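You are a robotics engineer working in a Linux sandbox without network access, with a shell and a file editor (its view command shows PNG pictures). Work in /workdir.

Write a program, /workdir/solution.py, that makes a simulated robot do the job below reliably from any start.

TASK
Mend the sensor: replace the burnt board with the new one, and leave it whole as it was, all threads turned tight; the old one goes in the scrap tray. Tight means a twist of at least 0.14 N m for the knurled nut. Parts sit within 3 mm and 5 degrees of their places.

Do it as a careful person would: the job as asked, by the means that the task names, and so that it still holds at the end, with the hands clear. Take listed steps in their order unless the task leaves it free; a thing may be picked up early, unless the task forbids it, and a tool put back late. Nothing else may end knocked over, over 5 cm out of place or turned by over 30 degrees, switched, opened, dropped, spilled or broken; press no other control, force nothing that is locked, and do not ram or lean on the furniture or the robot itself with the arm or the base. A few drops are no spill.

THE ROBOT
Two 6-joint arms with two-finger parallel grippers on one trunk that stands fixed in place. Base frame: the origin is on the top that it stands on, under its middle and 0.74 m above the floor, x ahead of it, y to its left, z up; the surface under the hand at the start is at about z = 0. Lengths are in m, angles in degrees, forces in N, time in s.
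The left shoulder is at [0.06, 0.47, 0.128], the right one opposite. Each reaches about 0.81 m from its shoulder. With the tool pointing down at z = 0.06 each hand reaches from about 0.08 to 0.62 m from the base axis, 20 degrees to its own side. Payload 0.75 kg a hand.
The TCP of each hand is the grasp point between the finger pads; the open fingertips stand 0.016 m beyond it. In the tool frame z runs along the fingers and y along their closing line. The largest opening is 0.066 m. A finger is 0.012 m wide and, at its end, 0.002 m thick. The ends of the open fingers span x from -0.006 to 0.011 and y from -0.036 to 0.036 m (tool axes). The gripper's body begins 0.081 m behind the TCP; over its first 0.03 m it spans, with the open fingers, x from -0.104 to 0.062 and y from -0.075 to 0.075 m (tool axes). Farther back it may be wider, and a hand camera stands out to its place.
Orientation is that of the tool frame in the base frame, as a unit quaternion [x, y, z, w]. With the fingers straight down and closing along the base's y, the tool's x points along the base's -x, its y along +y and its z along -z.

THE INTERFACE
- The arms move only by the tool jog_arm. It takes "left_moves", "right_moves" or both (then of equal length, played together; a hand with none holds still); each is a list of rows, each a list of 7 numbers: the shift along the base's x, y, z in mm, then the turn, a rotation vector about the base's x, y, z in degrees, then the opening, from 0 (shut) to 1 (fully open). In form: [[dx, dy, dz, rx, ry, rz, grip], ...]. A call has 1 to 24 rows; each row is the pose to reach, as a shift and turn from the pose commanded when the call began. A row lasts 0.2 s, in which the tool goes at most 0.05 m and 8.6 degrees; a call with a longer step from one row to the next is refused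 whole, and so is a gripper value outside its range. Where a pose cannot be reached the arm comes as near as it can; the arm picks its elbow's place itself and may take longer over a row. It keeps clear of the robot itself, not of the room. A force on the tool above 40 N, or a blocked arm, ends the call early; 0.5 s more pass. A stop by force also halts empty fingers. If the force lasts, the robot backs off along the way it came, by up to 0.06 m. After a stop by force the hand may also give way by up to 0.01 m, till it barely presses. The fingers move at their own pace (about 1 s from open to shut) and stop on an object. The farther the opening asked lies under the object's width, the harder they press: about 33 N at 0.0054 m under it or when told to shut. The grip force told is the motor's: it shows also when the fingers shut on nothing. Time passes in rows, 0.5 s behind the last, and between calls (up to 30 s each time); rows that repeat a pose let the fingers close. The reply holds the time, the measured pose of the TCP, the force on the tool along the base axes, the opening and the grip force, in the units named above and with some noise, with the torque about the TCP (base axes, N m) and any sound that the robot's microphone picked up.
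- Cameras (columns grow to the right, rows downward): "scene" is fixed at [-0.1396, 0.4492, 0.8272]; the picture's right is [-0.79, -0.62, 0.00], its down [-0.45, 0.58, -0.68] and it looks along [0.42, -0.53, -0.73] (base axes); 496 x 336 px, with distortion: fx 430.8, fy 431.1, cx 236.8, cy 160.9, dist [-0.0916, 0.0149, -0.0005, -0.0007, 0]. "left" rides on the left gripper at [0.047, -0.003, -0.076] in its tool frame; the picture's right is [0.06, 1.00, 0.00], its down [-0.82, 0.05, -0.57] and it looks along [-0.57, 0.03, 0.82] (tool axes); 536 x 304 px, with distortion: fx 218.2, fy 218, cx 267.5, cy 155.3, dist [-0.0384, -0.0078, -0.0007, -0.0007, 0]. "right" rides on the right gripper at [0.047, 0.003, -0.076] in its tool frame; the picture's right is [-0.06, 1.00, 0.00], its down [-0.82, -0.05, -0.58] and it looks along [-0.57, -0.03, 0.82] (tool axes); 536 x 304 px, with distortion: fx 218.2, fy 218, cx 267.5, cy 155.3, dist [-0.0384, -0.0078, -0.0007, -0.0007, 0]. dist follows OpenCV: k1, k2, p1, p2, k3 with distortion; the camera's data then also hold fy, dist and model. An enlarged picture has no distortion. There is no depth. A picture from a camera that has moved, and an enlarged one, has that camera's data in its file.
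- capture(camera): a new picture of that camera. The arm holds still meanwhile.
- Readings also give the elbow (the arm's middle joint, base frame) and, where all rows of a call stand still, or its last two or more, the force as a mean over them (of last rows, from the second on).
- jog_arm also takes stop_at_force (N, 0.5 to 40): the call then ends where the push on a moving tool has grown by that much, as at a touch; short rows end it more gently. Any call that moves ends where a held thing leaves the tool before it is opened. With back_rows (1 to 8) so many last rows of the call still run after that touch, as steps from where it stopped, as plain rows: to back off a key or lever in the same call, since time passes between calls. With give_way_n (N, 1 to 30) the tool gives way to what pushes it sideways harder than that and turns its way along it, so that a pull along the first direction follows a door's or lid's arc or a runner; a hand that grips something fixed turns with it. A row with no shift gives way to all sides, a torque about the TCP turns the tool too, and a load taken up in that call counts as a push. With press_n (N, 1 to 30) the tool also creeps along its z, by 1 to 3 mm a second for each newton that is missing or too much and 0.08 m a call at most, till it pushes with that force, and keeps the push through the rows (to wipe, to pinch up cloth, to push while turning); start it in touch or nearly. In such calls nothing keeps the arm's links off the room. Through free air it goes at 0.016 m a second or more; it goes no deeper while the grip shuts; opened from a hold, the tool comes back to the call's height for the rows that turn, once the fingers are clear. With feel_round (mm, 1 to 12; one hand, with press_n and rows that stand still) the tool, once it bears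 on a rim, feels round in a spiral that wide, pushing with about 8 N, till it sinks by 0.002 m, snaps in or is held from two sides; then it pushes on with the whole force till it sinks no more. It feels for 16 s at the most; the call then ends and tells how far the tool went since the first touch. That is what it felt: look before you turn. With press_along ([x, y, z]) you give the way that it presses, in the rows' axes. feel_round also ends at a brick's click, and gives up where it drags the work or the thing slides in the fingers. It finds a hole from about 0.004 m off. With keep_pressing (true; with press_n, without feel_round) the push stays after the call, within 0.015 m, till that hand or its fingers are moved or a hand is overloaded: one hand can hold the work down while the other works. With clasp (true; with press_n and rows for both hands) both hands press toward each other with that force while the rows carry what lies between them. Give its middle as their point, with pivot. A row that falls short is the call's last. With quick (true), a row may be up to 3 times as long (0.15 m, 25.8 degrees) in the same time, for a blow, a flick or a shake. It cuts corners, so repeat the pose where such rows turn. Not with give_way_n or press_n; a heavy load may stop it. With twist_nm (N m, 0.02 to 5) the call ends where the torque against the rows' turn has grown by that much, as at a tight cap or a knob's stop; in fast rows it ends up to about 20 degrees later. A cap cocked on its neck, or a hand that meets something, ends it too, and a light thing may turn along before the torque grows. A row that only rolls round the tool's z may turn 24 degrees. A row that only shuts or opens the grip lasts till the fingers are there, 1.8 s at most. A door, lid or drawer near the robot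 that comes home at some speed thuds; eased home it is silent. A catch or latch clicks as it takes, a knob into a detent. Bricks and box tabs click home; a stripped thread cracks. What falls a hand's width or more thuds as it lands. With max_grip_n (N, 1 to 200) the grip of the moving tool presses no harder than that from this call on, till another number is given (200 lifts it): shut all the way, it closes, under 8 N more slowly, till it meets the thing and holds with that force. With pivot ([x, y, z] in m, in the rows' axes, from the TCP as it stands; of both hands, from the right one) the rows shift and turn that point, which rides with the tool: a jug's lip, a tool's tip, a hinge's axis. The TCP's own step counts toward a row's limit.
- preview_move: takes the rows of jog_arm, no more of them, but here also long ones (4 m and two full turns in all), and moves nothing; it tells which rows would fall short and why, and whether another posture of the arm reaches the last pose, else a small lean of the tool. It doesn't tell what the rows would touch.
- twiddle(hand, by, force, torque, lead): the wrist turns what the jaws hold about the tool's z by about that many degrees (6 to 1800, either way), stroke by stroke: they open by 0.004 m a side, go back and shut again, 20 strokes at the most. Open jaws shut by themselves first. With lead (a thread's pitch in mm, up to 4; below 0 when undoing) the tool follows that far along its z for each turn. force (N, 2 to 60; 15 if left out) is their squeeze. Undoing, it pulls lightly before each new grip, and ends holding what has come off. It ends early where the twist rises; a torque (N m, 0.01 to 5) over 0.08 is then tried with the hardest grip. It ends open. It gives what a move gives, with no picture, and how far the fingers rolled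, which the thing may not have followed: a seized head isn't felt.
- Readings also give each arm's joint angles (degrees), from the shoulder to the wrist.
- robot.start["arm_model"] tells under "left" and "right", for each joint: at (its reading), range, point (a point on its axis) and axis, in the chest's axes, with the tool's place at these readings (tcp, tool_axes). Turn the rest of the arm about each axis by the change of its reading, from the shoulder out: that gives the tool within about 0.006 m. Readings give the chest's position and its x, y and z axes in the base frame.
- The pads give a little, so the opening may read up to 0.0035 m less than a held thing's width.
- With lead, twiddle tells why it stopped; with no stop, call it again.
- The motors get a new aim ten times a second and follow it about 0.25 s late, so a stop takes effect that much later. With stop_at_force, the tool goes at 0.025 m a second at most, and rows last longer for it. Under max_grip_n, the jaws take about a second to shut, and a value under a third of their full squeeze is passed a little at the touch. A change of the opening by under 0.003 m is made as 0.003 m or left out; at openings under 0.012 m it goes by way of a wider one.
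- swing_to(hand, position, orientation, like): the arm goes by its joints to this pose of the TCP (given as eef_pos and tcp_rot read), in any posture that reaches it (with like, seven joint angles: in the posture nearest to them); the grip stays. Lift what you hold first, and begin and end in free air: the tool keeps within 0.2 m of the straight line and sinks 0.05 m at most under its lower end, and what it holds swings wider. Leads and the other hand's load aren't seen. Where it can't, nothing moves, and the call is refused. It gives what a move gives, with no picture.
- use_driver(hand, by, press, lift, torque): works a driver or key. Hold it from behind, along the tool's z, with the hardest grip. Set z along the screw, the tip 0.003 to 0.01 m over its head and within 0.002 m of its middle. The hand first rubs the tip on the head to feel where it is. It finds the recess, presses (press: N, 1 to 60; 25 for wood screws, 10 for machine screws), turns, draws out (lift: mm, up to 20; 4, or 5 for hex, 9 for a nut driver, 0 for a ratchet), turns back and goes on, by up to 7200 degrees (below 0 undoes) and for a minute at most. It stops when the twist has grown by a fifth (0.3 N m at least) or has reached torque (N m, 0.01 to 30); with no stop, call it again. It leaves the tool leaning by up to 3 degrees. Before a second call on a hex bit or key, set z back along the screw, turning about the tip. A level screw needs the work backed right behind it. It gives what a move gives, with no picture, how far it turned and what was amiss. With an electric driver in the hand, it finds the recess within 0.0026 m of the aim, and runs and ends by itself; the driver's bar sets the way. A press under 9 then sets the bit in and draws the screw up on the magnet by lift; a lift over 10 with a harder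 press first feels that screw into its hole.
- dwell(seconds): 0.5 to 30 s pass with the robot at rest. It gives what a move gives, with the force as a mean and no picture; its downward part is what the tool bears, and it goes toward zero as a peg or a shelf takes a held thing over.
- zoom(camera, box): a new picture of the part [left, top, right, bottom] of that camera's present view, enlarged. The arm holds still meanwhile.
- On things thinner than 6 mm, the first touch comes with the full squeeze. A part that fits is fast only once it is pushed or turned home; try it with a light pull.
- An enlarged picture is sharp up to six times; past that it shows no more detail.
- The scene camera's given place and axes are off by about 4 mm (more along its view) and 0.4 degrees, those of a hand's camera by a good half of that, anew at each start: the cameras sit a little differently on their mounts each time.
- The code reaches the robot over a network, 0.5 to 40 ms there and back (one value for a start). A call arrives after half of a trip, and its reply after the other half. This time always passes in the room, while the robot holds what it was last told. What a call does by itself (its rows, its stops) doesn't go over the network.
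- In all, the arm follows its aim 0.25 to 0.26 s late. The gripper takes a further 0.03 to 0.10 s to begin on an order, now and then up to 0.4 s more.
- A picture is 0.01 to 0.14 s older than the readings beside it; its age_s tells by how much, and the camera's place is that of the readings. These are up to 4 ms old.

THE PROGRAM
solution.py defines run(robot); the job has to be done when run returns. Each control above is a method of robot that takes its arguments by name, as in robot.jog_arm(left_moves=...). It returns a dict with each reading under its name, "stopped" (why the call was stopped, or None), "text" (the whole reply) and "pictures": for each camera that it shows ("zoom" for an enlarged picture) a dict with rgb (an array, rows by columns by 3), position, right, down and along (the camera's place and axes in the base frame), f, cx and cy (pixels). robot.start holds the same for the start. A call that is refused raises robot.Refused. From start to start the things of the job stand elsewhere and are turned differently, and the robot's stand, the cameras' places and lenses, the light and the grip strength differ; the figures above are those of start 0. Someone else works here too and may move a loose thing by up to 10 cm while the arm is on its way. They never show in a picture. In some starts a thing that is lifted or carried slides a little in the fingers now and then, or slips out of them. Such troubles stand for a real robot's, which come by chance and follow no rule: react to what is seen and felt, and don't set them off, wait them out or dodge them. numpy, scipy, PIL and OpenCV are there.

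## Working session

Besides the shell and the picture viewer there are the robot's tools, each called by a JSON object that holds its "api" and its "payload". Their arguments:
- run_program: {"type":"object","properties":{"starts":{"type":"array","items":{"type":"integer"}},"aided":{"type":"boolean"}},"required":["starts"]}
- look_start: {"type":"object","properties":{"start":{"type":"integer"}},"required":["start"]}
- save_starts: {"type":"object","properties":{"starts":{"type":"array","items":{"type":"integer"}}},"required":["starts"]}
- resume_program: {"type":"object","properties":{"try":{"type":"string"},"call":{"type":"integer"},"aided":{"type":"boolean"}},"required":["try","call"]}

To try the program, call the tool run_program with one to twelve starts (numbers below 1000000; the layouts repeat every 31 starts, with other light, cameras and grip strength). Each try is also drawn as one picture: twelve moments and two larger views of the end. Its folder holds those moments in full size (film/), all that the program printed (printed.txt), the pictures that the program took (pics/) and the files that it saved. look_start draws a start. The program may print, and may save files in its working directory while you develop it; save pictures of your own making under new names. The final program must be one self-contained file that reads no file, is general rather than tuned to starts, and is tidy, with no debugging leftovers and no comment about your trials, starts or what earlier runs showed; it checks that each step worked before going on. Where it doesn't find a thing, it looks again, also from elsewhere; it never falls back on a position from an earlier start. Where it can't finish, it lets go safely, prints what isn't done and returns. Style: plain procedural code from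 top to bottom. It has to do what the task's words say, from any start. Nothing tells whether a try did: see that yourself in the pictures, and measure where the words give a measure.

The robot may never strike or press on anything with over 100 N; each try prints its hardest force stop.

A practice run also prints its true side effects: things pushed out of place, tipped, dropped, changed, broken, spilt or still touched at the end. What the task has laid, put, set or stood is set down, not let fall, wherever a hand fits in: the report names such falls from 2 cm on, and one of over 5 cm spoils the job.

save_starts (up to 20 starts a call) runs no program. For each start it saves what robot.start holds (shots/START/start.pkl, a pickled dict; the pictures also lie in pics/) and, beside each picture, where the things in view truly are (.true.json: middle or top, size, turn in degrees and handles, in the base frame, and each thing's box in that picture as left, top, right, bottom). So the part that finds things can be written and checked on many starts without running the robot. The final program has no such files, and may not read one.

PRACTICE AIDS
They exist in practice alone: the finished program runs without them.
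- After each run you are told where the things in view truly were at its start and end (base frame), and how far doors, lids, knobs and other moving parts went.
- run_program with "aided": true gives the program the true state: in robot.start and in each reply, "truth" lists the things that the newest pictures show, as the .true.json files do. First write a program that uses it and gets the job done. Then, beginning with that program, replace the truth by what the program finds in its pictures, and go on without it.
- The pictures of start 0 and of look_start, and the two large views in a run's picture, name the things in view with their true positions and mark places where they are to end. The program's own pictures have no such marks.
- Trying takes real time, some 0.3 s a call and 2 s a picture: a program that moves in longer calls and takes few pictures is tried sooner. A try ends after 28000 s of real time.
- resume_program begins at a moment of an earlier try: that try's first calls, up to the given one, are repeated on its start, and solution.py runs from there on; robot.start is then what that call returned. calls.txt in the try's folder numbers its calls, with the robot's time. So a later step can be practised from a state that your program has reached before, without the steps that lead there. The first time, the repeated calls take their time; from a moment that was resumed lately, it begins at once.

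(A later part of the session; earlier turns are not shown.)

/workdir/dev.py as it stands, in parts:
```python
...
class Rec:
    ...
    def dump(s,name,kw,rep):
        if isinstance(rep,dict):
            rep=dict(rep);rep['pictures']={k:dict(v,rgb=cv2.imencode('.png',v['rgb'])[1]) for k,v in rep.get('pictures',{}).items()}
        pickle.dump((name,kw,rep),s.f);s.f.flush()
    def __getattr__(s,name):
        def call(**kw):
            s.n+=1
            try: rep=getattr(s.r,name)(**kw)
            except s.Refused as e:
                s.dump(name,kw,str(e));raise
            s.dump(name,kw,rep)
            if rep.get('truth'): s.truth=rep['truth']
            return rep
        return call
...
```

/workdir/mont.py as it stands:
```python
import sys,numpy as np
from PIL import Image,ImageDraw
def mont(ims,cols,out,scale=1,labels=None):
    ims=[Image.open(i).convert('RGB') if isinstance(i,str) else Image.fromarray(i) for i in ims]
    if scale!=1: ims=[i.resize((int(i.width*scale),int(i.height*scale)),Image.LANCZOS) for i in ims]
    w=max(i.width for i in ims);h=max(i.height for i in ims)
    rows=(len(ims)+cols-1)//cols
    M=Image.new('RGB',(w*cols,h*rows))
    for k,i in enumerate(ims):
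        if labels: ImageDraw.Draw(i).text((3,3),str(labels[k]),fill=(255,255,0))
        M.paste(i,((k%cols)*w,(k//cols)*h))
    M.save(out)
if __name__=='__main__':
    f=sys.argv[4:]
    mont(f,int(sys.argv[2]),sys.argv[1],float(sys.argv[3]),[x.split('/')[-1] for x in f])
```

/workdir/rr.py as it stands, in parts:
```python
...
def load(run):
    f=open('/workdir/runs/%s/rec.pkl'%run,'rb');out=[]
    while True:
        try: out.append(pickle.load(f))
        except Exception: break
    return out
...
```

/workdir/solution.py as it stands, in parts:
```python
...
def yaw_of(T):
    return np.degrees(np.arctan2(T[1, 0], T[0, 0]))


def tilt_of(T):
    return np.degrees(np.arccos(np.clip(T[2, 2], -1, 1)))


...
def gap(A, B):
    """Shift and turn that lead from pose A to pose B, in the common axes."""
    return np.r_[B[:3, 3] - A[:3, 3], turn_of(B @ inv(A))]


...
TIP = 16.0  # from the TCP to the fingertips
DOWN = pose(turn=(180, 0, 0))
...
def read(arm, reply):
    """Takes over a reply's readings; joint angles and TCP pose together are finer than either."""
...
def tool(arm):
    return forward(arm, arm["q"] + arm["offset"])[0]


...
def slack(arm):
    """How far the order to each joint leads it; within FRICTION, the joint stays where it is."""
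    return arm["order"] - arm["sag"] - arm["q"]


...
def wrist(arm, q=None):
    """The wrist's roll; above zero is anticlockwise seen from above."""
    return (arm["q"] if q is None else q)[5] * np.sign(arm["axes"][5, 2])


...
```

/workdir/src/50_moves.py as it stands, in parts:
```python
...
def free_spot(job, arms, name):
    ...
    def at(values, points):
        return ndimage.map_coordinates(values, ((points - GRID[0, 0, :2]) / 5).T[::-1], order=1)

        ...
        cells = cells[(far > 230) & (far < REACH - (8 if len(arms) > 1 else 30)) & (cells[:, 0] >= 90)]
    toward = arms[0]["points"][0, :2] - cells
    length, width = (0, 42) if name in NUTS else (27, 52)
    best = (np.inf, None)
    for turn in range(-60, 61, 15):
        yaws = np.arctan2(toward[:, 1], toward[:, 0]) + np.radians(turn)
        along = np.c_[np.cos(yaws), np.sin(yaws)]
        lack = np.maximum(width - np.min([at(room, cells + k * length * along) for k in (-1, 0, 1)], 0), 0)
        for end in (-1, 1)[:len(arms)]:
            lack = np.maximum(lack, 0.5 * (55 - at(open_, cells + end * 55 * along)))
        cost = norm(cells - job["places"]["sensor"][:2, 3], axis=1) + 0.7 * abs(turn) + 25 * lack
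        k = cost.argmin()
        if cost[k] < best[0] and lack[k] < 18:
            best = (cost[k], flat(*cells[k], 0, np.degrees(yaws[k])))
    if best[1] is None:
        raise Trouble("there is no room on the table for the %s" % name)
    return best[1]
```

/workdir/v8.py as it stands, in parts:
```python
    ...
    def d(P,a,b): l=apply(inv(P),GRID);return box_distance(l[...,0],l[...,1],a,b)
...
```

View /workdir/tmp/m.png

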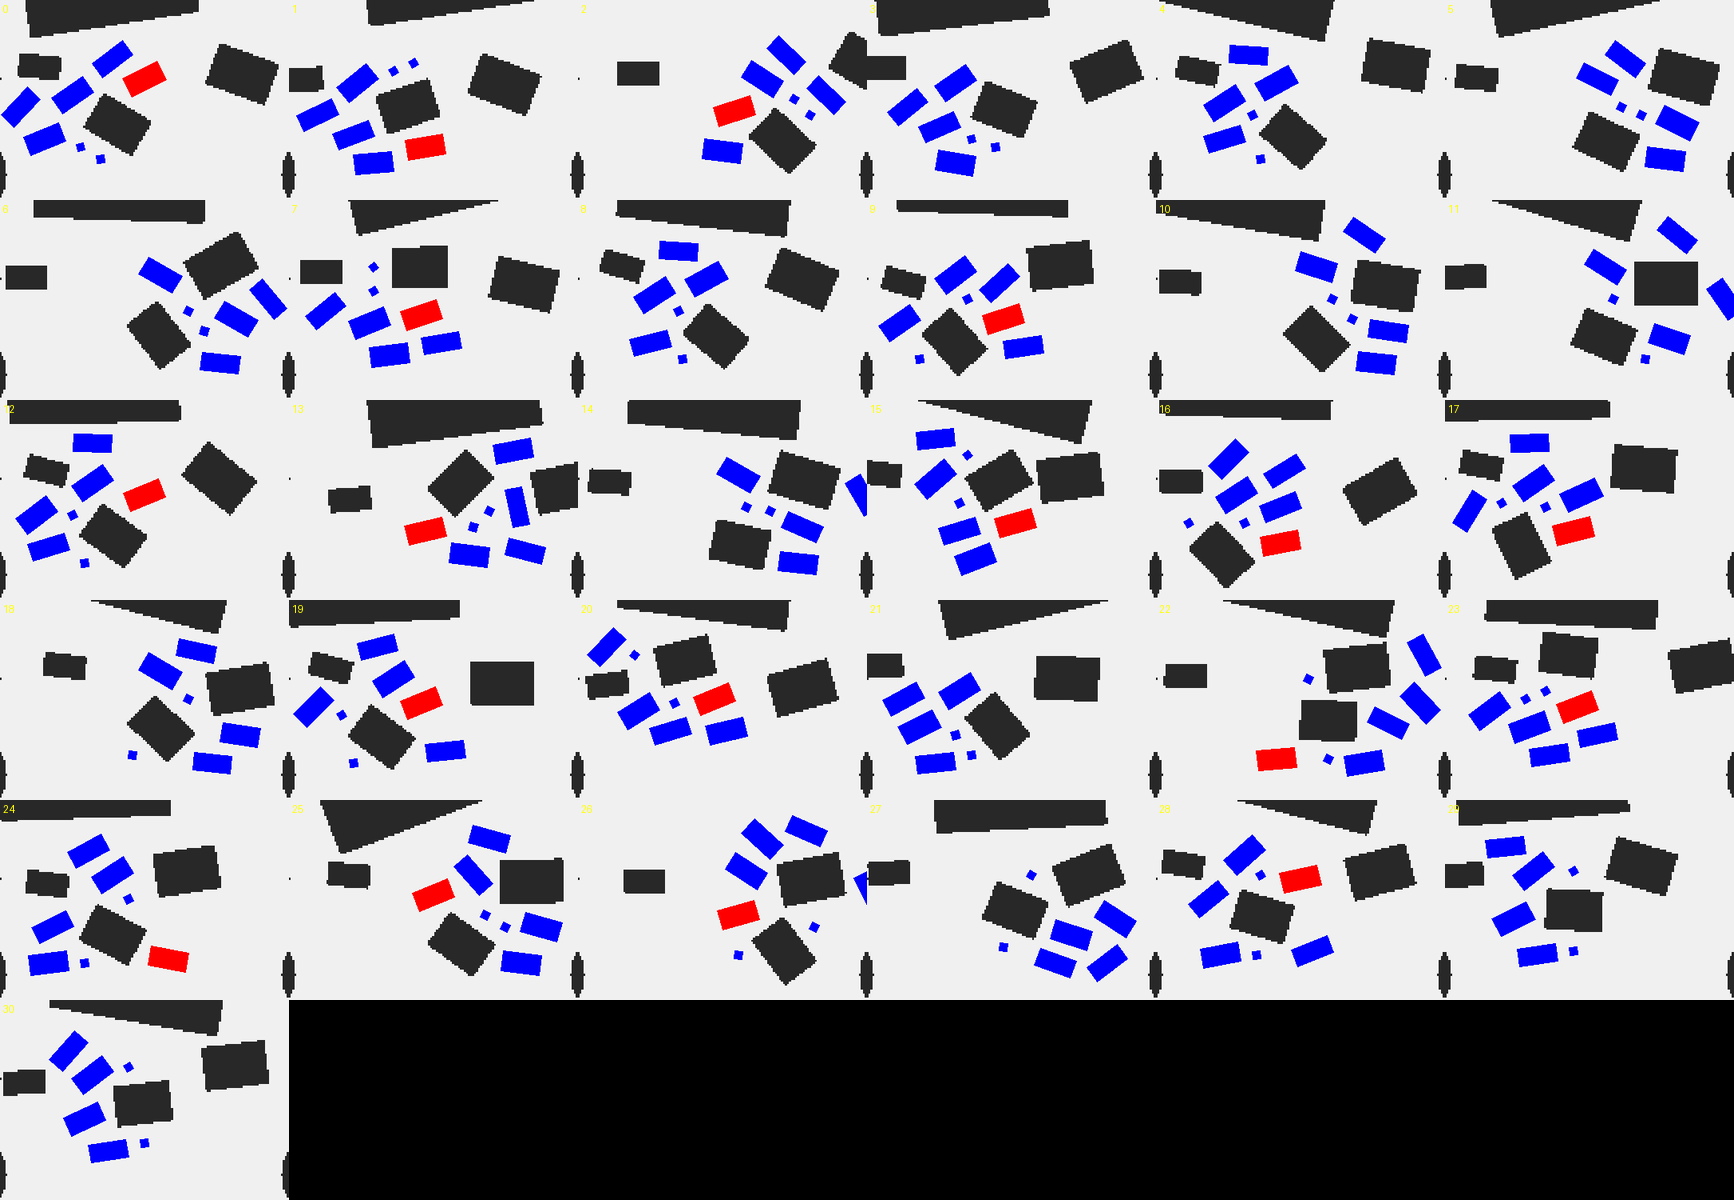

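```bash
cd /workdir && python3 - <<'E'
s=open('src/50_moves.py').read()
s=s.replace('''        for end in (-1, 1)[:len(arms)]:
            lack = np.maximum(lack, 0.5 * (55 - at(open_, cells + end * 55 * along)))
''','''        for x, y, need in [(0, 50, 30), (0, -50, 30), (-55, 0, 62), (55, 0, 55)][:2 + len(arms)]:  # the gripper's body
            lack = np.maximum(lack, 0.7 * (need - at(open_, cells + x * along + y * along[:, ::-1] * (-1, 1))))
''')
open('src/50_moves.py','w').write(s)
E
python3 v8.py | tr '\n' ';'
cat > log.py <<'E'

LOG=open('log.txt','w');JOB={}
def log(*a):
    r=JOB.get('robot');print('[%d %.0f]'%(r.n,r.t) if r else '',*a,file=LOG,flush=True)
def f1(v): return '('+' '.join('%.1f'%x for x in v)+')'
TN={'sensor':'sensor base','new board':'board','window':'acrylic window','bezel':'sensor bezel','near nut':'knurled nut','far nut':'knurled nut'}
def tru(name):
    return [(round(1000*t['centre'][0]),round(1000*t['centre'][1]),round(1000*t['foot_top_z'][0]),t['yaw'],t['tilt']) for t in (JOB['robot'].truth or []) if t['name']==TN.get(name,name)]
def wrapf(name,after=None,before=None):
    f=globals()[name]
    def g(*a,**k):
        if before: before(*a,**k)
        r=f(*a,**k)
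        if after: after(r,*a,**k)
        return r
    globals()[name]=g
def st(arm): return 'F%s Tz%.2f w%.1f %s'%(f1(arm['force']),arm['reply'][arm['side']+'_torque'][2],arm['width'],(arm['reply']['stopped'] or '')[:90])
QUIET=[0]
def rec_after(r,picture,guess,thing,spread):
    if not QUIET[0]: log('   rec %.2f n%d'%(r['score'],r['points']),f1(gap(np.eye(4),inv(guess)@r['pose'])),'tilt %.1f'%tilt_of(r['pose']))
wrapf('recognise',rec_after)
def q_on(*a,**k): QUIET[0]=1
def q_off(r,*a,**k):
    QUIET[0]=0
    if r: log('   cand',[('%.2f'%s,f1(P[:2,3])) for s,P in r])
wrapf('candidates',q_off,q_on)
wrapf('locate',lambda r,job,arm,name,**k:log(' located',arm['side'],name,f1([*r[:3,3],yaw_of(r)]),tru(name),{n:round(z,1) for n,z in job['on'].items() if 'nut' in n} if name=='sensor' else '',len(job['on'])))
def go_after(r,arm,goal,step=35,opening=None,free=True,**k):
    e=gap(goal,tool(arm))
    if not free or r or norm(e[:3])>6: log('  go z%.0f'%(goal[2,3]-TIP),f1(e),st(arm))
wrapf('go',go_after)
wrapf('settle',lambda r,arm,goal,*a,**k:log('  settle',r,f1(gap(goal,tool(arm)))) if (len(a)<4 or a[3]>0) else None)
wrapf('roll',lambda r,arm,angle,opening,*a,**k:log('  roll %d'%angle,'wr%.0f sl%.1f'%(wrist(arm),slack(arm)[5]),f1(tool(arm)[:3,3]),st(arm)) if opening==0 or r else None)
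wrapf('shut_on',lambda r,arm,name:log('  shut',name,f1(tool(arm)[:3,3]),st(arm)))
wrapf('measure_grasp',lambda r,arm:log('  grasp',r,f1(gap(np.eye(4),DOWN@arm['held']['grasp'])),tru(arm['held']['name']),tru('sensor')))
wrapf('free_spot',lambda r,job,arms,name:log(' spot',name,f1([*r[:2,3],yaw_of(r)])))
wrapf('learn_arm',lambda r,job,arm,name:log(' learned',arm['side'],name,f1(arm['offset']),f1(job['places'][name][:3,3]),tru(name)))
wrapf('find_mount',lambda r,arm:log(' mount',r))
def save(job,name,step,*d):
    JOB.update(job);k=[s[1:] for s in STEPS[JOB.get('k',0):]].index((name,step,*d))+JOB.get('k',0);JOB['k']=k+1
    log('STEP',k,STEPS[k][0])
    arms=[{a:v for a,v in arm.items() if a!='robot'} for arm in job['arms']]
    pickle.dump((k,dict(job,robot=None,arms=arms,arm=[a is job['arm'] for a in job['arms']].index(True))),open('job%d_%d.pkl'%(k,job['robot'].n),'wb'))
wrapf('persist',None,save)
_print=print
def print(*a,**k):
    if 'file' not in k: log('PRINT',*a)
    _print(*a,**k)
_run=run
def run(robot):
    robot=Rec(robot)
    if RESUME:
        k,job=pickle.load(open('/workdir/runs/'+RESUME,'rb'));job['robot']=robot
        for a in job['arms']: a['robot']=robot;read(a,robot.start)
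        job['arm']=job['arms'][job['arm']];globals()['new_job']=lambda r:job;del STEPS[:k]
    if ONLY: STEPS[:]=[STEPS[k] for k in ONLY]
    _run(robot);log('END')
E
python3 - <<'E'
s=open('/workdir/dev.py').read()
s=s.replace("s.n=0;","s.n=0;s.t=0;").replace("            if rep.get('truth'): s.truth=rep['truth']","            if rep.get('truth'): s.truth=rep['truth']\n            s.t=rep.get('time_s',s.t)")
open('/workdir/dev.py','w').write(s)
E
cat > mk.sh <<'E'
#!/bin/bash
# usage: mk.sh [RESUME] [ONLY]
cd /workdir; (cat src/*.py dev.py; echo "RESUME=${1:-None};ONLY=${2:-None}"; cat log.py) > solution.py; python3 -m py_compile solution.py && echo ok
E
chmod +x mk.sh; ./mk.sh None "[0,1,2,3,12,13,14,15]"; python3 -c "
from lib import *
for k,s in enumerate(STEPS): print(k,s[0])"; python3 -m pyflakes solution.py 2>&1 | head
```

```text
0 550 [132, 99, 117, 144, 168, 199, 116] ;1 560 [117, 96, 110, 140, 143, 154, 228] ;2 627 [143, 95, 110, 159, 164, 182, 207] ;3 513 [98, 116, 144, 160, 199, 265] ;4 496 [103, 117, 143, 173, 193, 240] ;5 521 [94, 109, 152, 159, 182, 212] ;6 517 [95, 114, 151, 168, 197, 288] ;7 570 [119, 118, 132, 196, 206, 212, 251] ;8 494 [106, 115, 146, 175, 187, 229] ;9 618 [135, 98, 112, 167, 172, 146, 185] ;10 519 [103, 108, 160, 180, 161, 282] ;11 517 [98, 115, 162, 156, 317, 320] ;12 555 [129, 99, 116, 143, 165, 200, 213] ;13 586 [148, 98, 112, 179, 152, 232, 135] ;14 520 [96, 113, 152, 161, 175, 330] ;15 553 [113, 102, 115, 160, 161, 205, 203] ;16 668 [149, 98, 116, 154, 189, 241, 262] ;17 644 [135, 114, 118, 160, 156, 197, 238] ;18 526 [101, 115, 145, 169, 353, 349] ;19 606 [131, 96, 115, 149, 161, 187, 216] ;20 631 [120, 108, 128, 171, 179, 203, 212] ;21 518 [97, 108, 131, 181, 196, 246] ;22 558 [127, 97, 119, 151, 191, 243, 324] ;23 602 [131,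 106, 153, 204, 212, 242, 254] ;24 558 [108, 100, 118, 163, 169, 203, 238] ;25 547 [143, 95, 118, 156, 176, 204, 273] ;26 629 [147, 95, 126, 222, 261, 286, 307] ;27 507 [97, 100, 152, 164, 250, 264] ;28 583 [134, 96, 105, 142, 142, 161, 151] ;29 533 [99, 103, 142, 153, 158, 262] ;30 505 [98, 99, 146, 147, 152, 229] ;ok
0 find the things
1 take the near nut off
2 take the far nut off
3 take the bezel off
4 take the gel carrier off
5 take the window off
6 take the lamp frame off
7 put the burnt board in the scrap tray
8 put the new board on
9 put the lamp frame on
10 put the window on
11 put the gel carrier on
12 put the bezel on
13 screw the near nut on
14 screw the far nut on
15 check that the near nut has stayed tight
python3.13: No module named pyflakes
```

{"api": "run_program", "payload": {"starts": [0,2,4,8,13,14,16,20,23,26], "aided": true}}

```text
start 0: the program ran to its end; ended at 559 s after 416 calls; force stops 0; side effects: none; picture: runs/016_start0/film.png
truly, at the start (base frame, m): sensor base middle [0.186, 0.066, 0.041], turned -121.0 degrees; board middle [0.33, 0.262, 0.008], turned -96.0 degrees; lamp frame middle [0.186, 0.066, 0.036], turned -121.0 degrees; acrylic window middle [0.186, 0.066, 0.047], turned -121.0 degrees; gel carrier middle [0.186, 0.066, 0.06], turned -121.0 degrees; sensor bezel middle [0.186, 0.066, 0.063], turned -121.0 degrees; knurled nut middle [0.205, 0.098, 0.073], turned -121.0 degrees; knurled nut middle [0.166, 0.033, 0.073], turned -121.0 degrees; burnt board middle [0.186, 0.066, 0.028], turned -121.0 degrees; scrap top [0.312, -0.246, 0.004], turned -110.0 degrees; touch sensor leaflet middle [0.534, 0.088, 0.133], turned -81.0 degrees; scrap tray middle [0.312, -0.246, 0.013], turned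 -110.0 degrees; backdrop cloth middle [0.324, 0.508, 0.02], its own corners [[0.223, 0.583, 0.005], [0.269, 0.487, 0.001], [0.374, 0.417, 0.001], [0.364, 0.628, 0.001]], 28% lying open
truly, at the end (base frame, m): sensor base middle [0.185, 0.066, 0.041], turned -121.0 degrees; board middle [0.33, 0.262, 0.008], turned -96.0 degrees; lamp frame middle [0.185, 0.066, 0.036], turned -121.0 degrees; acrylic window middle [0.185, 0.066, 0.047], turned -121.0 degrees; gel carrier middle [0.185, 0.066, 0.061], turned -121.0 degrees; sensor bezel middle [0.316, 0.121, 0.004], turned -53.0 degrees; knurled nut middle [0.118, 0.139, 0.007], turned -150.0 degrees; knurled nut middle [0.237, 0.169, 0.007], turned -140.0 degrees; burnt board middle [0.185, 0.066, 0.028], turned -121.0 degrees; scrap top [0.312, -0.246, 0.004], turned -110.0 degrees; backdrop cloth middle [0.324, 0.508, 0.02], its own corners [[0.223, 0.583, 0.005], [0.269, 0.487, 0.001], [0.374, 0.417, 0.001], [0.364, 0.628, 0.001]], 28% lying open; scrap tray middle [0.312, -0.246, 0.013], turned -110.0 degrees
Trying again: the sensor no longer stands where it did
Trying again: the sensor no longer stands where it did
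Trying again: the sensor no longer stands where it did
Trying again: the sensor no longer stands where it did
Trying again: the sensor no longer stands where it did
Trying again: the sensor no longer stands where it did
Trying again: the sensor no longer stands where it did
Stopped (too many mishaps). Not done: put the bezel on; screw the near nut on; screw the far nut on; check that the near nut has stayed tight.

start 2: the program ran to its end; ended at 506 s after 397 calls; force stops 0; side effects: none; picture: runs/016_start2/film.png
truly, at the start (base frame, m): sensor base middle [0.144, -0.151, 0.041], turned -133.0 degrees; board middle [0.312, 0.21, 0.008], turned -89.0 degrees; lamp frame middle [0.144, -0.151, 0.036], turned -133.0 degrees; acrylic window middle [0.144, -0.151, 0.047], turned -133.0 degrees; gel carrier middle [0.144, -0.151, 0.06], turned -133.0 degrees; sensor bezel middle [0.144, -0.151, 0.063], turned -133.0 degrees; knurled nut middle [0.171, -0.123, 0.073], turned -133.0 degrees; knurled nut middle [0.118, -0.179, 0.073], turned -133.0 degrees; burnt board middle [0.144, -0.151, 0.028], turned -133.0 degrees; scrap top [0.334, -0.361, 0.004], turned -120.0 degrees; backdrop cloth middle [0.324, 0.408, 0.02], its own corners [[0.223, 0.483, 0.005], [0.269, 0.387, 0.001], [0.374, 0.317, 0.001], [0.364, 0.528, 0.001]], 28% lying open; scrap tray middle [0.334, -0.361, 0.013], turned -120.0 degrees
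truly, at the end (base frame, m): sensor base middle [0.145, -0.151, 0.041], turned -132.0 degrees; board middle [0.312, 0.21, 0.008], turned -89.0 degrees; lamp frame middle [0.145, -0.152, 0.036], turned -132.0 degrees; acrylic window middle [0.145, -0.152, 0.047], turned -132.0 degrees; gel carrier middle [0.145, -0.152, 0.061], turned -132.0 degrees; sensor bezel middle [0.25, -0.271, 0.004], turned -134.0 degrees; knurled nut middle [0.211, -0.221, 0.007], turned -174.0 degrees; knurled nut middle [0.253, -0.18, 0.007], turned 172.0 degrees; burnt board middle [0.145, -0.152, 0.028], turned -132.0 degrees; scrap top [0.334, -0.361, 0.004], turned -120.0 degrees; backdrop cloth middle [0.324, 0.408, 0.02], its own corners [[0.223, 0.483, 0.005], [0.269, 0.387, 0.001], [0.374, 0.317, 0.001], [0.364, 0.528, 0.001]], 28% lying open; scrap tray middle [0.334, -0.361, 0.013], turned -120.0 degrees
Trying again: the sensor no longer stands where it did
Trying again: the sensor no longer stands where it did
Trying again: the sensor no longer stands where it did
Trying again: the sensor no longer stands where it did
Trying again: the sensor no longer stands where it did
Trying again: the sensor no longer stands where it did
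Trying again: the sensor no longer stands where it did
Stopped (too many mishaps). Not done: put the bezel on; screw the near nut on; screw the far nut on; check that the near nut has stayed tight.

start 4: the program ran to its end; ended at 560 s after 433 calls; force stops 0; side effects: none; picture: runs/016_start4/film.png
truly, at the start (base frame, m): sensor base middle [0.154, 0.017, 0.041], turned -131.0 degrees; board middle [0.32, 0.257, 0.008], turned -103.0 degrees; lamp frame middle [0.154, 0.017, 0.036], turned -131.0 degrees; acrylic window middle [0.154, 0.017, 0.047], turned -131.0 degrees; gel carrier middle [0.154, 0.017, 0.06], turned -131.0 degrees; sensor bezel middle [0.154, 0.017, 0.063], turned -131.0 degrees; knurled nut middle [0.179, 0.046, 0.073], turned -131.0 degrees; knurled nut middle [0.129, -0.012, 0.073], turned -131.0 degrees; burnt board middle [0.154, 0.017, 0.028], turned -131.0 degrees; scrap top [0.333, -0.24, 0.004], turned -101.0 degrees; touch sensor leaflet middle [0.541, 0.124, 0.133], turned -104.0 degrees; scrap tray middle [0.333, -0.24, 0.013], turned -101.0 degrees
truly, at the end (base frame, m): sensor base middle [0.151, 0.015, 0.041], turned -129.0 degrees; board middle [0.32, 0.257, 0.008], turned -103.0 degrees; lamp frame middle [0.151, 0.014, 0.036], turned -129.0 degrees; acrylic window middle [0.151, 0.014, 0.047], turned -129.0 degrees; gel carrier middle [0.151, 0.014, 0.061], turned -129.0 degrees; sensor bezel middle [0.175, 0.171, 0.004], turned -70.0 degrees; knurled nut middle [0.116, 0.125, 0.007], turned 178.0 degrees; knurled nut middle [0.235, 0.099, 0.007], turned -145.0 degrees; burnt board middle [0.151, 0.014, 0.028], turned -129.0 degrees; scrap top [0.333, -0.24, 0.004], turned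 -101.0 degrees; backdrop cloth middle [0.324, 0.508, 0.02], its own corners [[0.223, 0.583, 0.005], [0.269, 0.487, 0.001], [0.374, 0.417, 0.001], [0.364, 0.628, 0.001]], 28% lying open; scrap tray middle [0.333, -0.24, 0.013], turned -101.0 degrees
Trying again: the sensor no longer stands where it did
Trying again: the sensor no longer stands where it did
Trying again: the sensor no longer stands where it did
Trying again: the sensor no longer stands where it did
Trying again: the sensor no longer stands where it did
Trying again: the sensor no longer stands where it did
Trying again: the sensor no longer stands where it did
Stopped (too many mishaps). Not done: put the bezel on; screw the near nut on; screw the far nut on; check that the near nut has stayed tight.

start 8: the program ran to its end; ended at 557 s after 422 calls; force stops 0; side effects: none; picture: runs/016_start8/film.png
truly, at the start (base frame, m): sensor base middle [0.156, 0.015, 0.041], turned -130.0 degrees; board middle [0.332, 0.251, 0.008], turned -107.0 degrees; lamp frame middle [0.156, 0.015, 0.036], turned -130.0 degrees; acrylic window middle [0.156, 0.015, 0.047], turned -130.0 degrees; gel carrier middle [0.156, 0.015, 0.06], turned -130.0 degrees; sensor bezel middle [0.156, 0.015, 0.063], turned -130.0 degrees; knurled nut middle [0.18, 0.044, 0.073], turned -130.0 degrees; knurled nut middle [0.131, -0.014, 0.073], turned -130.0 degrees; burnt board middle [0.156, 0.015, 0.028], turned -130.0 degrees; scrap top [0.299, -0.201, 0.004], turned -113.0 degrees; scrap tray middle [0.299, -0.201, 0.013], turned -113.0 degrees; touch sensor leaflet middle [0.53, 0.041, 0.133], turned -97.0 degrees
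truly, at the end (base frame, m): sensor base middle [0.154, 0.015, 0.041], turned -128.0 degrees; board middle [0.332, 0.251, 0.008], turned -107.0 degrees; lamp frame middle [0.154, 0.015, 0.036], turned -128.0 degrees; acrylic window middle [0.154, 0.015, 0.047], turned -128.0 degrees; gel carrier middle [0.154, 0.015, 0.061], turned -128.0 degrees; sensor bezel middle [0.148, 0.191, 0.004], turned -72.0 degrees; knurled nut middle [0.107, 0.112, 0.007], turned -179.0 degrees; knurled nut middle [0.209, 0.122, 0.007], turned -135.0 degrees; burnt board middle [0.154, 0.015, 0.028], turned -128.0 degrees; scrap top [0.299, -0.201, 0.004], turned -113.0 degrees; backdrop cloth middle [0.324, 0.508, 0.02], its own corners [[0.223, 0.583, 0.005], [0.269, 0.487, 0.001], [0.374, 0.417, 0.001], [0.364, 0.628, 0.001]], 28% lying open; scrap tray middle [0.299, -0.201, 0.013], turned -113.0 degrees
Trying again: the sensor no longer stands where it did
Trying again: the sensor no longer stands where it did
Trying again: the sensor no longer stands where it did
Trying again: the sensor no longer stands where it did
Trying again: the sensor no longer stands where it did
Trying again: the sensor no longer stands where it did
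Trying again: the sensor no longer stands where it did
Stopped (too many mishaps). Not done: put the bezel on; screw the near nut on; screw the far nut on; check that the near nut has stayed tight.

start 13: the program ran to its end; ended at 850 s after 623 calls; force stops 0; side effects: none; picture: runs/016_start13/film.png
truly, at the start (base frame, m): sensor base middle [0.288, -0.07, 0.041], turned -45.0 degrees; board middle [0.248, 0.208, 0.008], turned -85.0 degrees; lamp frame middle [0.288, -0.07, 0.036], turned -45.0 degrees; acrylic window middle [0.288, -0.07, 0.047], turned -45.0 degrees; gel carrier middle [0.288, -0.07, 0.06], turned -45.0 degrees; sensor bezel middle [0.288, -0.07, 0.063], turned -45.0 degrees; knurled nut middle [0.261, -0.043, 0.073], turned -45.0 degrees; knurled nut middle [0.315, -0.097, 0.073], turned -45.0 degrees; burnt board middle [0.288, -0.07, 0.028], turned -45.0 degrees; scrap top [0.279, -0.331, 0.004], turned -78.0 degrees; touch sensor leaflet middle [0.505, -0.049, 0.133], turned -82.0 degrees; scrap tray middle [0.279, -0.331, 0.013], turned -78.0 degrees; backdrop cloth middle [0.274, 0.408, 0.02], its own corners [[0.173, 0.483, 0.005], [0.219, 0.387, 0.001], [0.324, 0.317, 0.001], [0.314, 0.528, 0.001]], 28% lying open
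truly, at the end (base frame, m): sensor base middle [0.282, -0.084, 0.041], turned -48.0 degrees; board middle [0.248, 0.208, 0.008], turned -85.0 degrees; lamp frame middle [0.282, -0.084, 0.036], turned -48.0 degrees; acrylic window middle [0.282, -0.084, 0.047], turned -48.0 degrees; gel carrier middle [0.282, -0.084, 0.06], turned -48.0 degrees; sensor bezel middle [0.282, -0.084, 0.063], turned -48.0 degrees; knurled nut middle [0.256, -0.056, 0.073], turned -29.0 degrees; knurled nut middle [0.308, -0.112, 0.073], turned 34.0 degrees; burnt board middle [0.282, -0.084, 0.027], turned -48.0 degrees; scrap top [0.279, -0.331, 0.004], turned -78.0 degrees; backdrop cloth middle [0.274, 0.408, 0.02], its own corners [[0.173, 0.483, 0.005], [0.219, 0.387, 0.001], [0.324, 0.317, 0.001], [0.314, 0.528, 0.001]], 28% lying open; scrap tray middle [0.279, -0.331, 0.013], turned -78.0 degrees
Trying again: the near nut is not where it was seen
Trying again: the fingers did not get the near nut
Trying again: the sensor no longer stands where it did
Trying again: the far nut is not where it was seen
The sensor is mended, both nuts are tight and the burnt board is in the scrap tray.

start 14: the program ran to its end; ended at 512 s after 395 calls; force stops 0; side effects: none; picture: runs/016_start14/film.png
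truly, at the start (base frame, m): sensor base middle [0.135, -0.045, 0.041], turned -103.0 degrees; board middle [0.292, 0.282, 0.008], turned -94.0 degrees; lamp frame middle [0.135, -0.045, 0.036], turned -103.0 degrees; acrylic window middle [0.135, -0.045, 0.047], turned -103.0 degrees; gel carrier middle [0.135, -0.045, 0.06], turned -103.0 degrees; sensor bezel middle [0.135, -0.045, 0.063], turned -103.0 degrees; knurled nut middle [0.144, -0.008, 0.073], turned -103.0 degrees; knurled nut middle [0.127, -0.082, 0.073], turned -103.0 degrees; burnt board middle [0.135, -0.045, 0.028], turned -103.0 degrees; scrap top [0.296, -0.206, 0.004], turned -107.0 degrees; touch sensor leaflet middle [0.518, 0.016, 0.133], turned -96.0 degrees; scrap tray middle [0.296, -0.206, 0.013], turned -107.0 degrees
truly, at the end (base frame, m): sensor base middle [0.135, -0.045, 0.041], turned -103.0 degrees; board middle [0.292, 0.282, 0.008], turned -94.0 degrees; lamp frame middle [0.135, -0.045, 0.036], turned -103.0 degrees; acrylic window middle [0.135, -0.045, 0.047], turned -103.0 degrees; gel carrier middle [0.135, -0.045, 0.061], turned -103.0 degrees; sensor bezel middle [0.167, -0.208, 0.004], turned -113.0 degrees; knurled nut middle [0.229, -0.068, 0.007], turned -139.0 degrees; knurled nut middle [0.216, -0.119, 0.007], turned 179.0 degrees; burnt board middle [0.135, -0.045, 0.028], turned -103.0 degrees; scrap top [0.296, -0.206, 0.004], turned -107.0 degrees; backdrop cloth middle [0.324, 0.508, 0.02], its own corners [[0.223, 0.583, 0.005], [0.269, 0.487, 0.001], [0.374, 0.417, 0.001], [0.364, 0.628, 0.001]], 28% lying open; scrap tray middle [0.296, -0.206, 0.013], turned -107.0 degrees
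Trying again: the sensor no longer stands where it did
Trying again: the sensor no longer stands where it did
Trying again: the sensor no longer stands where it did
Trying again: the sensor no longer stands where it did
Trying again: the sensor no longer stands where it did
Trying again: the sensor no longer stands where it did
Trying again: the sensor no longer stands where it did
Stopped (too many mishaps). Not done: put the bezel on; screw the near nut on; screw the far nut on; check that the near nut has stayed tight.

start 16: the program ran to its end; ended at 992 s after 711 calls; force stops 0; side effects: none; picture: runs/016_start16/film.png
truly, at the start (base frame, m): sensor base middle [0.11, 0.196, 0.041], turned -137.0 degrees; board middle [0.294, 0.298, 0.008], turned -90.0 degrees; lamp frame middle [0.11, 0.196, 0.036], turned -137.0 degrees; acrylic window middle [0.11, 0.196, 0.047], turned -137.0 degrees; gel carrier middle [0.11, 0.196, 0.06], turned -137.0 degrees; sensor bezel middle [0.11, 0.196, 0.063], turned -137.0 degrees; knurled nut middle [0.138, 0.222, 0.073], turned -137.0 degrees; knurled nut middle [0.083, 0.17, 0.073], turned -137.0 degrees; burnt board middle [0.11, 0.196, 0.028], turned -137.0 degrees; scrap top [0.268, -0.2, 0.004], turned -60.0 degrees; scrap tray middle [0.268, -0.2, 0.013], turned -60.0 degrees; backdrop cloth middle [0.324, 0.508, 0.02], its own corners [[0.223, 0.583, 0.005], [0.269, 0.487, 0.001], [0.374, 0.417, 0.001], [0.364, 0.628, 0.001]], 28% lying open; touch sensor leaflet middle [0.554, 0.133, 0.133], turned -92.0 degrees
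truly, at the end (base frame, m): sensor base middle [0.113, 0.203, 0.041], turned -136.0 degrees; board middle [0.294, 0.298, 0.008], turned -90.0 degrees; lamp frame middle [0.113, 0.203, 0.036], turned -136.0 degrees; acrylic window middle [0.113, 0.203, 0.047], turned -136.0 degrees; gel carrier middle [0.113, 0.203, 0.06], turned -136.0 degrees; sensor bezel middle [0.112, 0.203, 0.063], turned -136.0 degrees; knurled nut middle [0.14, 0.229, 0.073], turned 110.0 degrees; knurled nut middle [0.198, 0.282, 0.007], turned 86.0 degrees; burnt board middle [0.113, 0.203, 0.028], turned -136.0 degrees; scrap top [0.268, -0.2, 0.004], turned -60.0 degrees; backdrop cloth middle [0.324, 0.508, 0.02], its own corners [[0.223, 0.583, 0.005], [0.269, 0.487, 0.001], [0.374, 0.417, 0.001], [0.364, 0.628, 0.001]], 28% lying open; scrap tray middle [0.268, -0.2, 0.013], turned -60.0 degrees
Trying again: the sensor no longer stands where it did
Trying again: the sensor no longer stands where it did
Trying again: the sensor no longer stands where it did
Trying again: the sensor no longer stands where it did
Trying again: the fingers did not get the near nut
Trying again: it can't be seen how the far nut sits in the fingers
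Trying again: the sensor no longer stands where it did
Trying again: it can't be seen how the far nut sits in the fingers
Trying again: it can't be seen how the far nut sits in the fingers
Trying again: it can't be seen how the far nut sits in the fingers
Trying again: it can't be seen how the far nut sits in the fingers
Trying again: the sensor no longer stands where it did
Stopped (too many mishaps). Not done: screw the far nut on; check that the near nut has stayed tight.

start 20: the program ran to its end; ended at 721 s after 608 calls; force stops 0; side effects: none; picture: runs/016_start20/film.png
truly, at the start (base frame, m): sensor base middle [0.345, 0.093, 0.041], turned -76.0 degrees; board middle [0.285, 0.286, 0.008], turned -82.0 degrees; lamp frame middle [0.345, 0.093, 0.036], turned -76.0 degrees; acrylic window middle [0.345, 0.093, 0.047], turned -76.0 degrees; gel carrier middle [0.345, 0.093, 0.06], turned -76.0 degrees; sensor bezel middle [0.345, 0.093, 0.063], turned -76.0 degrees; knurled nut middle [0.336, 0.13, 0.073], turned -76.0 degrees; knurled nut middle [0.354, 0.057, 0.073], turned -76.0 degrees; burnt board middle [0.345, 0.093, 0.028], turned -76.0 degrees; scrap top [0.277, -0.201, 0.004], turned -74.0 degrees; touch sensor leaflet middle [0.548, 0.039, 0.133], turned -98.0 degrees; scrap tray middle [0.277, -0.201, 0.013], turned -74.0 degrees; backdrop cloth middle [0.324, 0.508, 0.02], its own corners [[0.223, 0.583, 0.005], [0.269, 0.487, 0.001], [0.374, 0.417, 0.001], [0.364, 0.628, 0.001]], 28% lying open
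truly, at the end (base frame, m): sensor base middle [0.344, 0.093, 0.041], turned -76.0 degrees; board middle [0.285, 0.286, 0.008], turned -82.0 degrees; lamp frame middle [0.344, 0.093, 0.036], turned -76.0 degrees; acrylic window middle [0.344, 0.093, 0.047], turned -76.0 degrees; gel carrier middle [0.343, 0.093, 0.061], turned -76.0 degrees; sensor bezel middle [0.344, 0.094, 0.063], turned -76.0 degrees; knurled nut middle [0.168, 0.02, 0.007], turned -142.0 degrees; knurled nut middle [0.308, 0.199, 0.007], turned -86.0 degrees; burnt board middle [0.344, 0.093, 0.028], turned -76.0 degrees; scrap top [0.277, -0.201, 0.004], turned -74.0 degrees; backdrop cloth middle [0.324, 0.508, 0.02], its own corners [[0.223, 0.583, 0.005], [0.269, 0.487, 0.001], [0.374, 0.417, 0.001], [0.364, 0.628, 0.001]], 28% lying open; scrap tray middle [0.277, -0.201, 0.013], turned -74.0 degrees
Trying again: the sensor no longer stands where it did
Trying again: the sensor no longer stands where it did
Trying again: the sensor no longer stands where it did
Trying again: the fingers did not get the bezel
Trying again: the sensor no longer stands where it did
Trying again: it can't be seen how the near nut sits in the fingers
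Trying again: it can't be seen how the near nut sits in the fingers
Trying again: it can't be seen how the near nut sits in the fingers
Trying again: it can't be seen how the near nut sits in the fingers
Trying again: it can't be seen how the near nut sits in the fingers
Trying again: it can't be seen how the near nut sits in the fingers
Trying again: it can't be seen how the near nut sits in the fingers
Stopped (too many mishaps). Not done: screw the near nut on; screw the far nut on; check that the near nut has stayed tight.

start 23: the program ran to its end; ended at 618 s after 493 calls; force stops 0; side effects: none; picture: runs/016_start23/film.png
truly, at the start (base frame, m): sensor base middle [0.359, 0.052, 0.041], turned -98.0 degrees; board middle [0.324, 0.235, 0.008], turned -97.0 degrees; lamp frame middle [0.359, 0.052, 0.036], turned -98.0 degrees; acrylic window middle [0.359, 0.052, 0.047], turned -98.0 degrees; gel carrier middle [0.359, 0.052, 0.06], turned -98.0 degrees; sensor bezel middle [0.359, 0.052, 0.063], turned -98.0 degrees; knurled nut middle [0.365, 0.089, 0.073], turned -98.0 degrees; knurled nut middle [0.354, 0.014, 0.073], turned -98.0 degrees; burnt board middle [0.359, 0.052, 0.028], turned -98.0 degrees; scrap top [0.331, -0.285, 0.004], turned -78.0 degrees; touch sensor leaflet middle [0.534, 0.041, 0.133], turned -93.0 degrees; scrap tray middle [0.331, -0.285, 0.013], turned -78.0 degrees; backdrop cloth middle [0.324, 0.458, 0.02], its own corners [[0.223, 0.533, 0.005], [0.269, 0.437, 0.001], [0.374, 0.367, 0.001], [0.364, 0.578, 0.001]], 28% lying open
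truly, at the end (base frame, m): sensor base middle [0.359, 0.052, 0.041], turned -98.0 degrees; board middle [0.324, 0.235, 0.008], turned -97.0 degrees; lamp frame middle [0.359, 0.052, 0.036], turned -98.0 degrees; acrylic window middle [0.359, 0.052, 0.047], turned -98.0 degrees; gel carrier middle [0.359, 0.052, 0.061], turned -98.0 degrees; sensor bezel middle [0.358, 0.053, 0.063], turned -98.0 degrees; knurled nut middle [0.179, 0.117, 0.007], turned -139.0 degrees; knurled nut middle [0.166, -0.01, 0.007], turned -145.0 degrees; burnt board middle [0.359, 0.052, 0.028], turned -98.0 degrees; scrap top [0.331, -0.285, 0.004], turned -78.0 degrees; backdrop cloth middle [0.324, 0.458, 0.02], its own corners [[0.223, 0.533, 0.005], [0.269, 0.437, 0.001], [0.374, 0.367, 0.001], [0.364, 0.578, 0.001]], 28% lying open; scrap tray middle [0.331, -0.285, 0.013], turned -78.0 degrees
Trying again: the sensor is not to be seen
Trying again: it can't be seen how the near nut sits in the fingers
Trying again: it can't be seen how the near nut sits in the fingers
Trying again: it can't be seen how the near nut sits in the fingers
Trying again: the near nut met something where it was to be set down
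Trying again: it can't be seen how the near nut sits in the fingers
Trying again: it can't be seen how the near nut sits in the fingers
Trying again: it can't be seen how the near nut sits in the fingers
Stopped (too many mishaps). Not done: screw the near nut on; screw the far nut on; check that the near nut has stayed tight.

start 26: the program ran to its end; ended at 847 s after 689 calls; force stops 0; side effects: none; picture: runs/016_start26/film.png
truly, at the start (base frame, m): sensor base middle [0.12, -0.156, 0.041], turned -143.0 degrees; board middle [0.294, 0.195, 0.008], turned -91.0 degrees; lamp frame middle [0.12, -0.156, 0.036], turned -143.0 degrees; acrylic window middle [0.12, -0.156, 0.047], turned -143.0 degrees; gel carrier middle [0.12, -0.156, 0.06], turned -143.0 degrees; sensor bezel middle [0.12, -0.156, 0.063], turned -143.0 degrees; knurled nut middle [0.15, -0.133, 0.073], turned -143.0 degrees; knurled nut middle [0.089, -0.178, 0.073], turned -143.0 degrees; burnt board middle [0.12, -0.156, 0.028], turned -143.0 degrees; scrap top [0.298, -0.223, 0.004], turned -79.0 degrees; backdrop cloth middle [0.324, 0.408, 0.02], its own corners [[0.223, 0.483, 0.005], [0.269, 0.387, 0.001], [0.374, 0.317, 0.001], [0.364, 0.528, 0.001]], 28% lying open; scrap tray middle [0.298, -0.223, 0.013], turned -79.0 degrees
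truly, at the end (base frame, m): sensor base middle [0.122, -0.157, 0.041], turned -141.0 degrees; board middle [0.294, 0.195, 0.008], turned -91.0 degrees; lamp frame middle [0.122, -0.157, 0.036], turned -141.0 degrees; acrylic window middle [0.122, -0.157, 0.047], turned -141.0 degrees; gel carrier middle [0.122, -0.157, 0.06], turned -141.0 degrees; sensor bezel middle [0.121, -0.157, 0.063], turned -141.0 degrees; knurled nut middle [0.151, -0.133, 0.073], turned -37.0 degrees; knurled nut middle [0.121, -0.035, 0.007], turned 14.0 degrees; burnt board middle [0.122, -0.157, 0.028], turned -141.0 degrees; scrap top [0.298, -0.223, 0.004], turned -79.0 degrees; backdrop cloth middle [0.324, 0.408, 0.02], its own corners [[0.223, 0.483, 0.005], [0.269, 0.387, 0.001], [0.374, 0.317, 0.001], [0.364, 0.528, 0.001]], 28% lying open; scrap tray middle [0.298, -0.223, 0.013], turned -79.0 degrees
Trying again: the sensor no longer stands where it did
Trying again: the sensor no longer stands where it did
Trying again: the sensor no longer stands where it did
Trying again: the sensor no longer stands where it did
Trying again: it can't be seen how the near nut sits in the fingers
Trying again: it can't be seen how the near nut sits in the fingers
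Trying again: it can't be seen how the near nut sits in the fingers
Trying again: the near nut is not down and tight
Trying again: it can't be seen how the near nut sits in the fingers
Trying again: it can't be seen how the near nut sits in the fingers
Trying again: it can't be seen how the near nut sits in the fingers
Stopped (too many mishaps). Not done: screw the near nut on; screw the far nut on; check that the near nut has stayed tight.
```

```bash
cd /workdir && grep -n "STEP\|PRINT\|learned" runs/016_start13/log.txt; sed -n 1,75p runs/016_start13/log.txt | cut -c1-170
```

```text
1:[0 0] STEP 0 find the things
25:[39 60]  learned left new board (-0.1 0.3 -0.4 0.3 -0.3 -1.7) (250.8 207.1 0.0) [(248, 208, 0, -85.0, 0)]
35:[56 85]  learned right sensor (-1.6 -0.2 -0.6 3.9 0.7 -1.1) (291.5 -68.6 0.0) [(288, -70, 0, -45.0, 0)]
40:[56 85] STEP 1 take the near nut off
67:[119 177] PRINT Trying again: the near nut is not where it was seen
91:[159 230] STEP 2 take the far nut off
126:[222 336] STEP 3 take the bezel off
142:[247 363] STEP 4 put the bezel on
166:[285 399] STEP 5 screw the near nut on
209:[381 527] PRINT Trying again: the fingers did not get the near nut
237:[424 588] STEP 6 screw the far nut on
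248:[439 607] PRINT Trying again: the sensor no longer stands where it did
304:[537 733] PRINT Trying again: the far nut is not where it was seen
333:[591 814] STEP 7 check that the near nut has stayed tight
349:[619 842] PRINT The sensor is mended, both nuts are tight and the burnt board is in the scrap tray.
[0 0] STEP 0 find the things
[5 11]  mount True
[16 24]  mount True
[23 29]    cand [('0.62', '(294.8 -65.6)'), ('0.32', '(292.2 -45.7)')]
[23 29]    cand [('0.33', '(461.6 -180.4)')]
[23 29]    cand [('0.40', '(308.8 -79.5)')]
[23 29]    cand [('0.51', '(312.3 -76.3)'), ('0.33', '(460.1 -177.7)')]
[23 29]    cand [('0.43', '(232.8 417.9)'), ('0.38', '(240.0 445.4)'), ('0.35', '(257.2 394.6)'), ('0.34', '(265.8 409.2)')]
[23 29]    cand [('0.74', '(248.1 213.1)')]
[23 29]    cand [('0.80', '(248.3 212.1)'), ('0.34', '(292.4 402.4)')]
[23 29]    cand [('0.81', '(249.6 212.2)'), ('0.41', '(245.0 414.4)'), ('0.41', '(270.9 404.8)'), ('0.36', '(231.2 476.2)')]
[23 29]    cand [('0.64', '(267.7 177.8)'), ('0.48', '(265.6 159.3)')]
[23 29]    cand [('0.73', '(271.8 182.4)')]
[23 29]    cand [('0.89', '(298.6 -344.5)')]
[23 29]    cand [('0.80', '(297.3 -342.2)')]
[23 29]    cand [('0.66', '(300.3 -341.0)')]
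[27 47]    rec 0.92 n266 (-1.4 0.2 -0.9 0.1 -0.2 -0.8) tilt 0.2
[27 47]  located left new board (249.6 210.8 -0.9 95.8) [(248, 208, 0, -85.0, 0)]  7
[29 49]    rec 0.92 n262 (-0.4 -0.0 0.3 0.1 -0.3 -0.0) tilt 0.3
[31 50]    rec 0.92 n266 (0.4 -0.1 -0.4 -0.0 0.0 0.0) tilt 0.1
[33 52]    rec 0.92 n319 (0.4 -0.4 0.1 -1.4 0.5 -0.0) tilt 1.5
[35 56]    rec 0.88 n319 (-0.0 0.3 -0.0 0.6 -0.2 0.2) tilt 0.6
[37 59]    rec 0.93 n239 (-0.3 -0.4 0.6 0.0 -0.2 -0.1) tilt 0.2
[39 60]    rec 0.92 n263 (0.0 0.0 -0.1 0.1 0.1 -0.1) tilt 0.2
[39 60]  learned left new board (-0.1 0.3 -0.4 0.3 -0.3 -1.7) (250.8 207.1 0.0) [(248, 208, 0, -85.0, 0)]
[41 66]   go z265 (6.9 -0.0 -2.3 -0.2 0.1 0.2) F(-4.8 -0.3 -4.6) Tz0.02 w66.0 
[44 72]    rec 0.81 n743 (-8.9 3.8 -6.7 -0.6 3.2 -0.8) tilt 3.2
[44 72]  located right sensor (295.6 -72.4 -6.8 135.4) [(288, -70, 0, -45.0, 0)] {'near nut': 67.0, 'far nut': 67.0} 7
[46 73]    rec 0.82 n738 (-3.8 -0.3 -0.1 -0.5 4.1 0.1) tilt 4.2
[48 74]    rec 0.82 n756 (2.4 0.9 -0.2 0.0 -1.0 0.3) tilt 1.0
[50 77]    rec 0.82 n684 (-0.9 -0.2 0.3 0.0 1.1 -0.1) tilt 1.1
[52 81]    rec 0.79 n682 (0.3 -0.6 -1.2 -0.5 -0.2 0.1) tilt 0.5
[54 84]    rec 0.82 n703 (-1.2 1.1 0.1 0.1 0.3 -0.1) tilt 0.3
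[56 85]    rec 0.84 n740 (-0.4 -0.1 0.3 0.0 0.7 -0.1) tilt 0.7
[56 85]  learned right sensor (-1.6 -0.2 -0.6 3.9 0.7 -1.1) (291.5 -68.6 0.0) [(288, -70, 0, -45.0, 0)]
[56 85]    cand [('0.88', '(279.1 -332.5)')]
[56 85]    cand [('0.79', '(278.7 -331.7)')]
[56 85]    cand [('0.69', '(281.1 -328.8)')]
[56 85]  spot relay (150.0 -50.0 99.9)
[56 85] STEP 1 take the near nut off
[58 88]    rec 0.82 n746 (1.8 0.1 0.1 0.0 -0.5 0.1) tilt 0.5
[60 89]    rec 0.83 n730 (-1.5 -0.2 0.3 0.0 0.5 -0.2) tilt 0.5
[60 89]  located right sensor (291.4 -68.4 0.4 134.3) [(288, -70, 0, -45.0, 0)] {'near nut': 67.0, 'far nut': 67.0} 7
[61 89]  spot near nut (220.0 -130.0 -115.2)
[69 98]   settle True (-0.6 -1.3 -0.2 -0.8 -0.0 -0.3)
[70 99]   go z74 (-0.6 1.1 -1.3 0.1 0.0 -0.4) F(0.2 0.5 2.7) Tz-0.02 w32.0 
[73 101]   settle True (0.4 -0.1 0.8 -0.3 -0.1 0.2)
[75 103]   shut near nut (264.4 -41.1 90.8) F(0.1 0.7 2.2) Tz0.02 w18.4 
[76 107]   roll 330 wr165 sl-0.4 (264.5 -41.3 91.5) F(1.9 3.8 3.5) Tz-0.03 w18.4 
[79 113]   settle True (0.2 0.4 0.2 0.2 -0.3 0.0)
[81 115]   shut near nut (264.1 -41.6 90.0) F(3.2 6.7 0.9) Tz0.01 w17.6 
[82 119]   roll 330 wr164 sl-0.7 (264.1 -41.5 90.7) F(-0.9 -2.4 0.9) Tz-0.09 w17.6 
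[86 125]   settle True (0.9 -0.0 0.2 0.4 -0.4 -0.1)
[88 127]   shut near nut (264.3 -41.2 91.2) F(-0.4 0.2 0.5) Tz0.00 w18.4 
[89 131]   roll 330 wr165 sl-0.3 (264.3 -41.1 91.8) F(1.4 3.5 3.8) Tz-0.04 w18.4 
[95 138]   settle False (-0.7 0.9 0.7 0.8 -0.2 0.1)
[97 140]   shut near nut (264.5 -41.9 92.4) F(0.5 0.0 0.2) Tz0.02 w18.8 
[98 144]   roll 330 wr165 sl-0.4 (264.4 -41.9 92.8) F(-1.2 -3.7 0.9) Tz-0.04 w18.8 
[102 150]   settle True (0.4 -0.2 -0.0 1.0 -0.3 -0.1)
[104 152]   shut near nut (264.4 -41.9 91.2) F(1.8 3.7 -0.2) Tz0.00 w17.6 
[105 156]   roll 330 wr165 sl-0.1 (264.0 -42.0 91.5) F(1.5 3.0 0.4) Tz-0.05 w17.6 
[108 161]   settle True (0.1 -0.9 -0.2 0.8 -0.6 -0.1)
[110 164]   shut near nut (263.8 -43.8 89.9) F(2.4 3.4 -0.8) Tz-0.01 w18.4 
[111 167]   roll 330 wr165 sl-0.2 (260.0 -44.6 90.8) F(-1.0 -1.3 1.7) Tz-0.04 w18.0 
[117 175]   settle True (-0.7 -0.3 0.8 1.0 -0.5 0.2)
[119 177]   shut near nut (261.2 -41.4 93.0) F(1.6 4.7 -0.8) Tz0.01 w18.8 
[119 177] PRINT Trying again: the near nut is not where it was seen
[125 190]    rec 0.79 n721 (3.0 2.5 0.1 0.0 -0.6 2.6) tilt 0.6
[125 190]    rec 0.84 n746 (3.0 2.5 -0.1 0.1 -0.5 2.6) tilt 0.5
[127 192]    rec 0.79 n702 (-1.1 -0.2 0.2 0.0 0.3 -0.1) tilt 0.3
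[127 192]    rec 0.83 n735 (-1.4 -0.2 0.3 0.0 0.5 -0.1) tilt 0.5
[127 192]    rec 0.73 n91 (0.2 -0.0 2.6 -0.0 -0.3 -0.0) tilt 0.3
[127 192]  located right sensor (288.8 -68.8 0.2 136.8) [(286, -71, 0, -43.0, 0)] {'far nut': 67.0, 'near nut': np.float64(72.6)} 7
[129 193]    rec 0.83 n745 (-0.6 -0.1 0.2 0.0 0.5 0.1) tilt 0.5
[131 194]    rec 0.82 n731 (-0.6 -0.0 0.1 -0.0 0.4 -0.1) tilt 0.4
```

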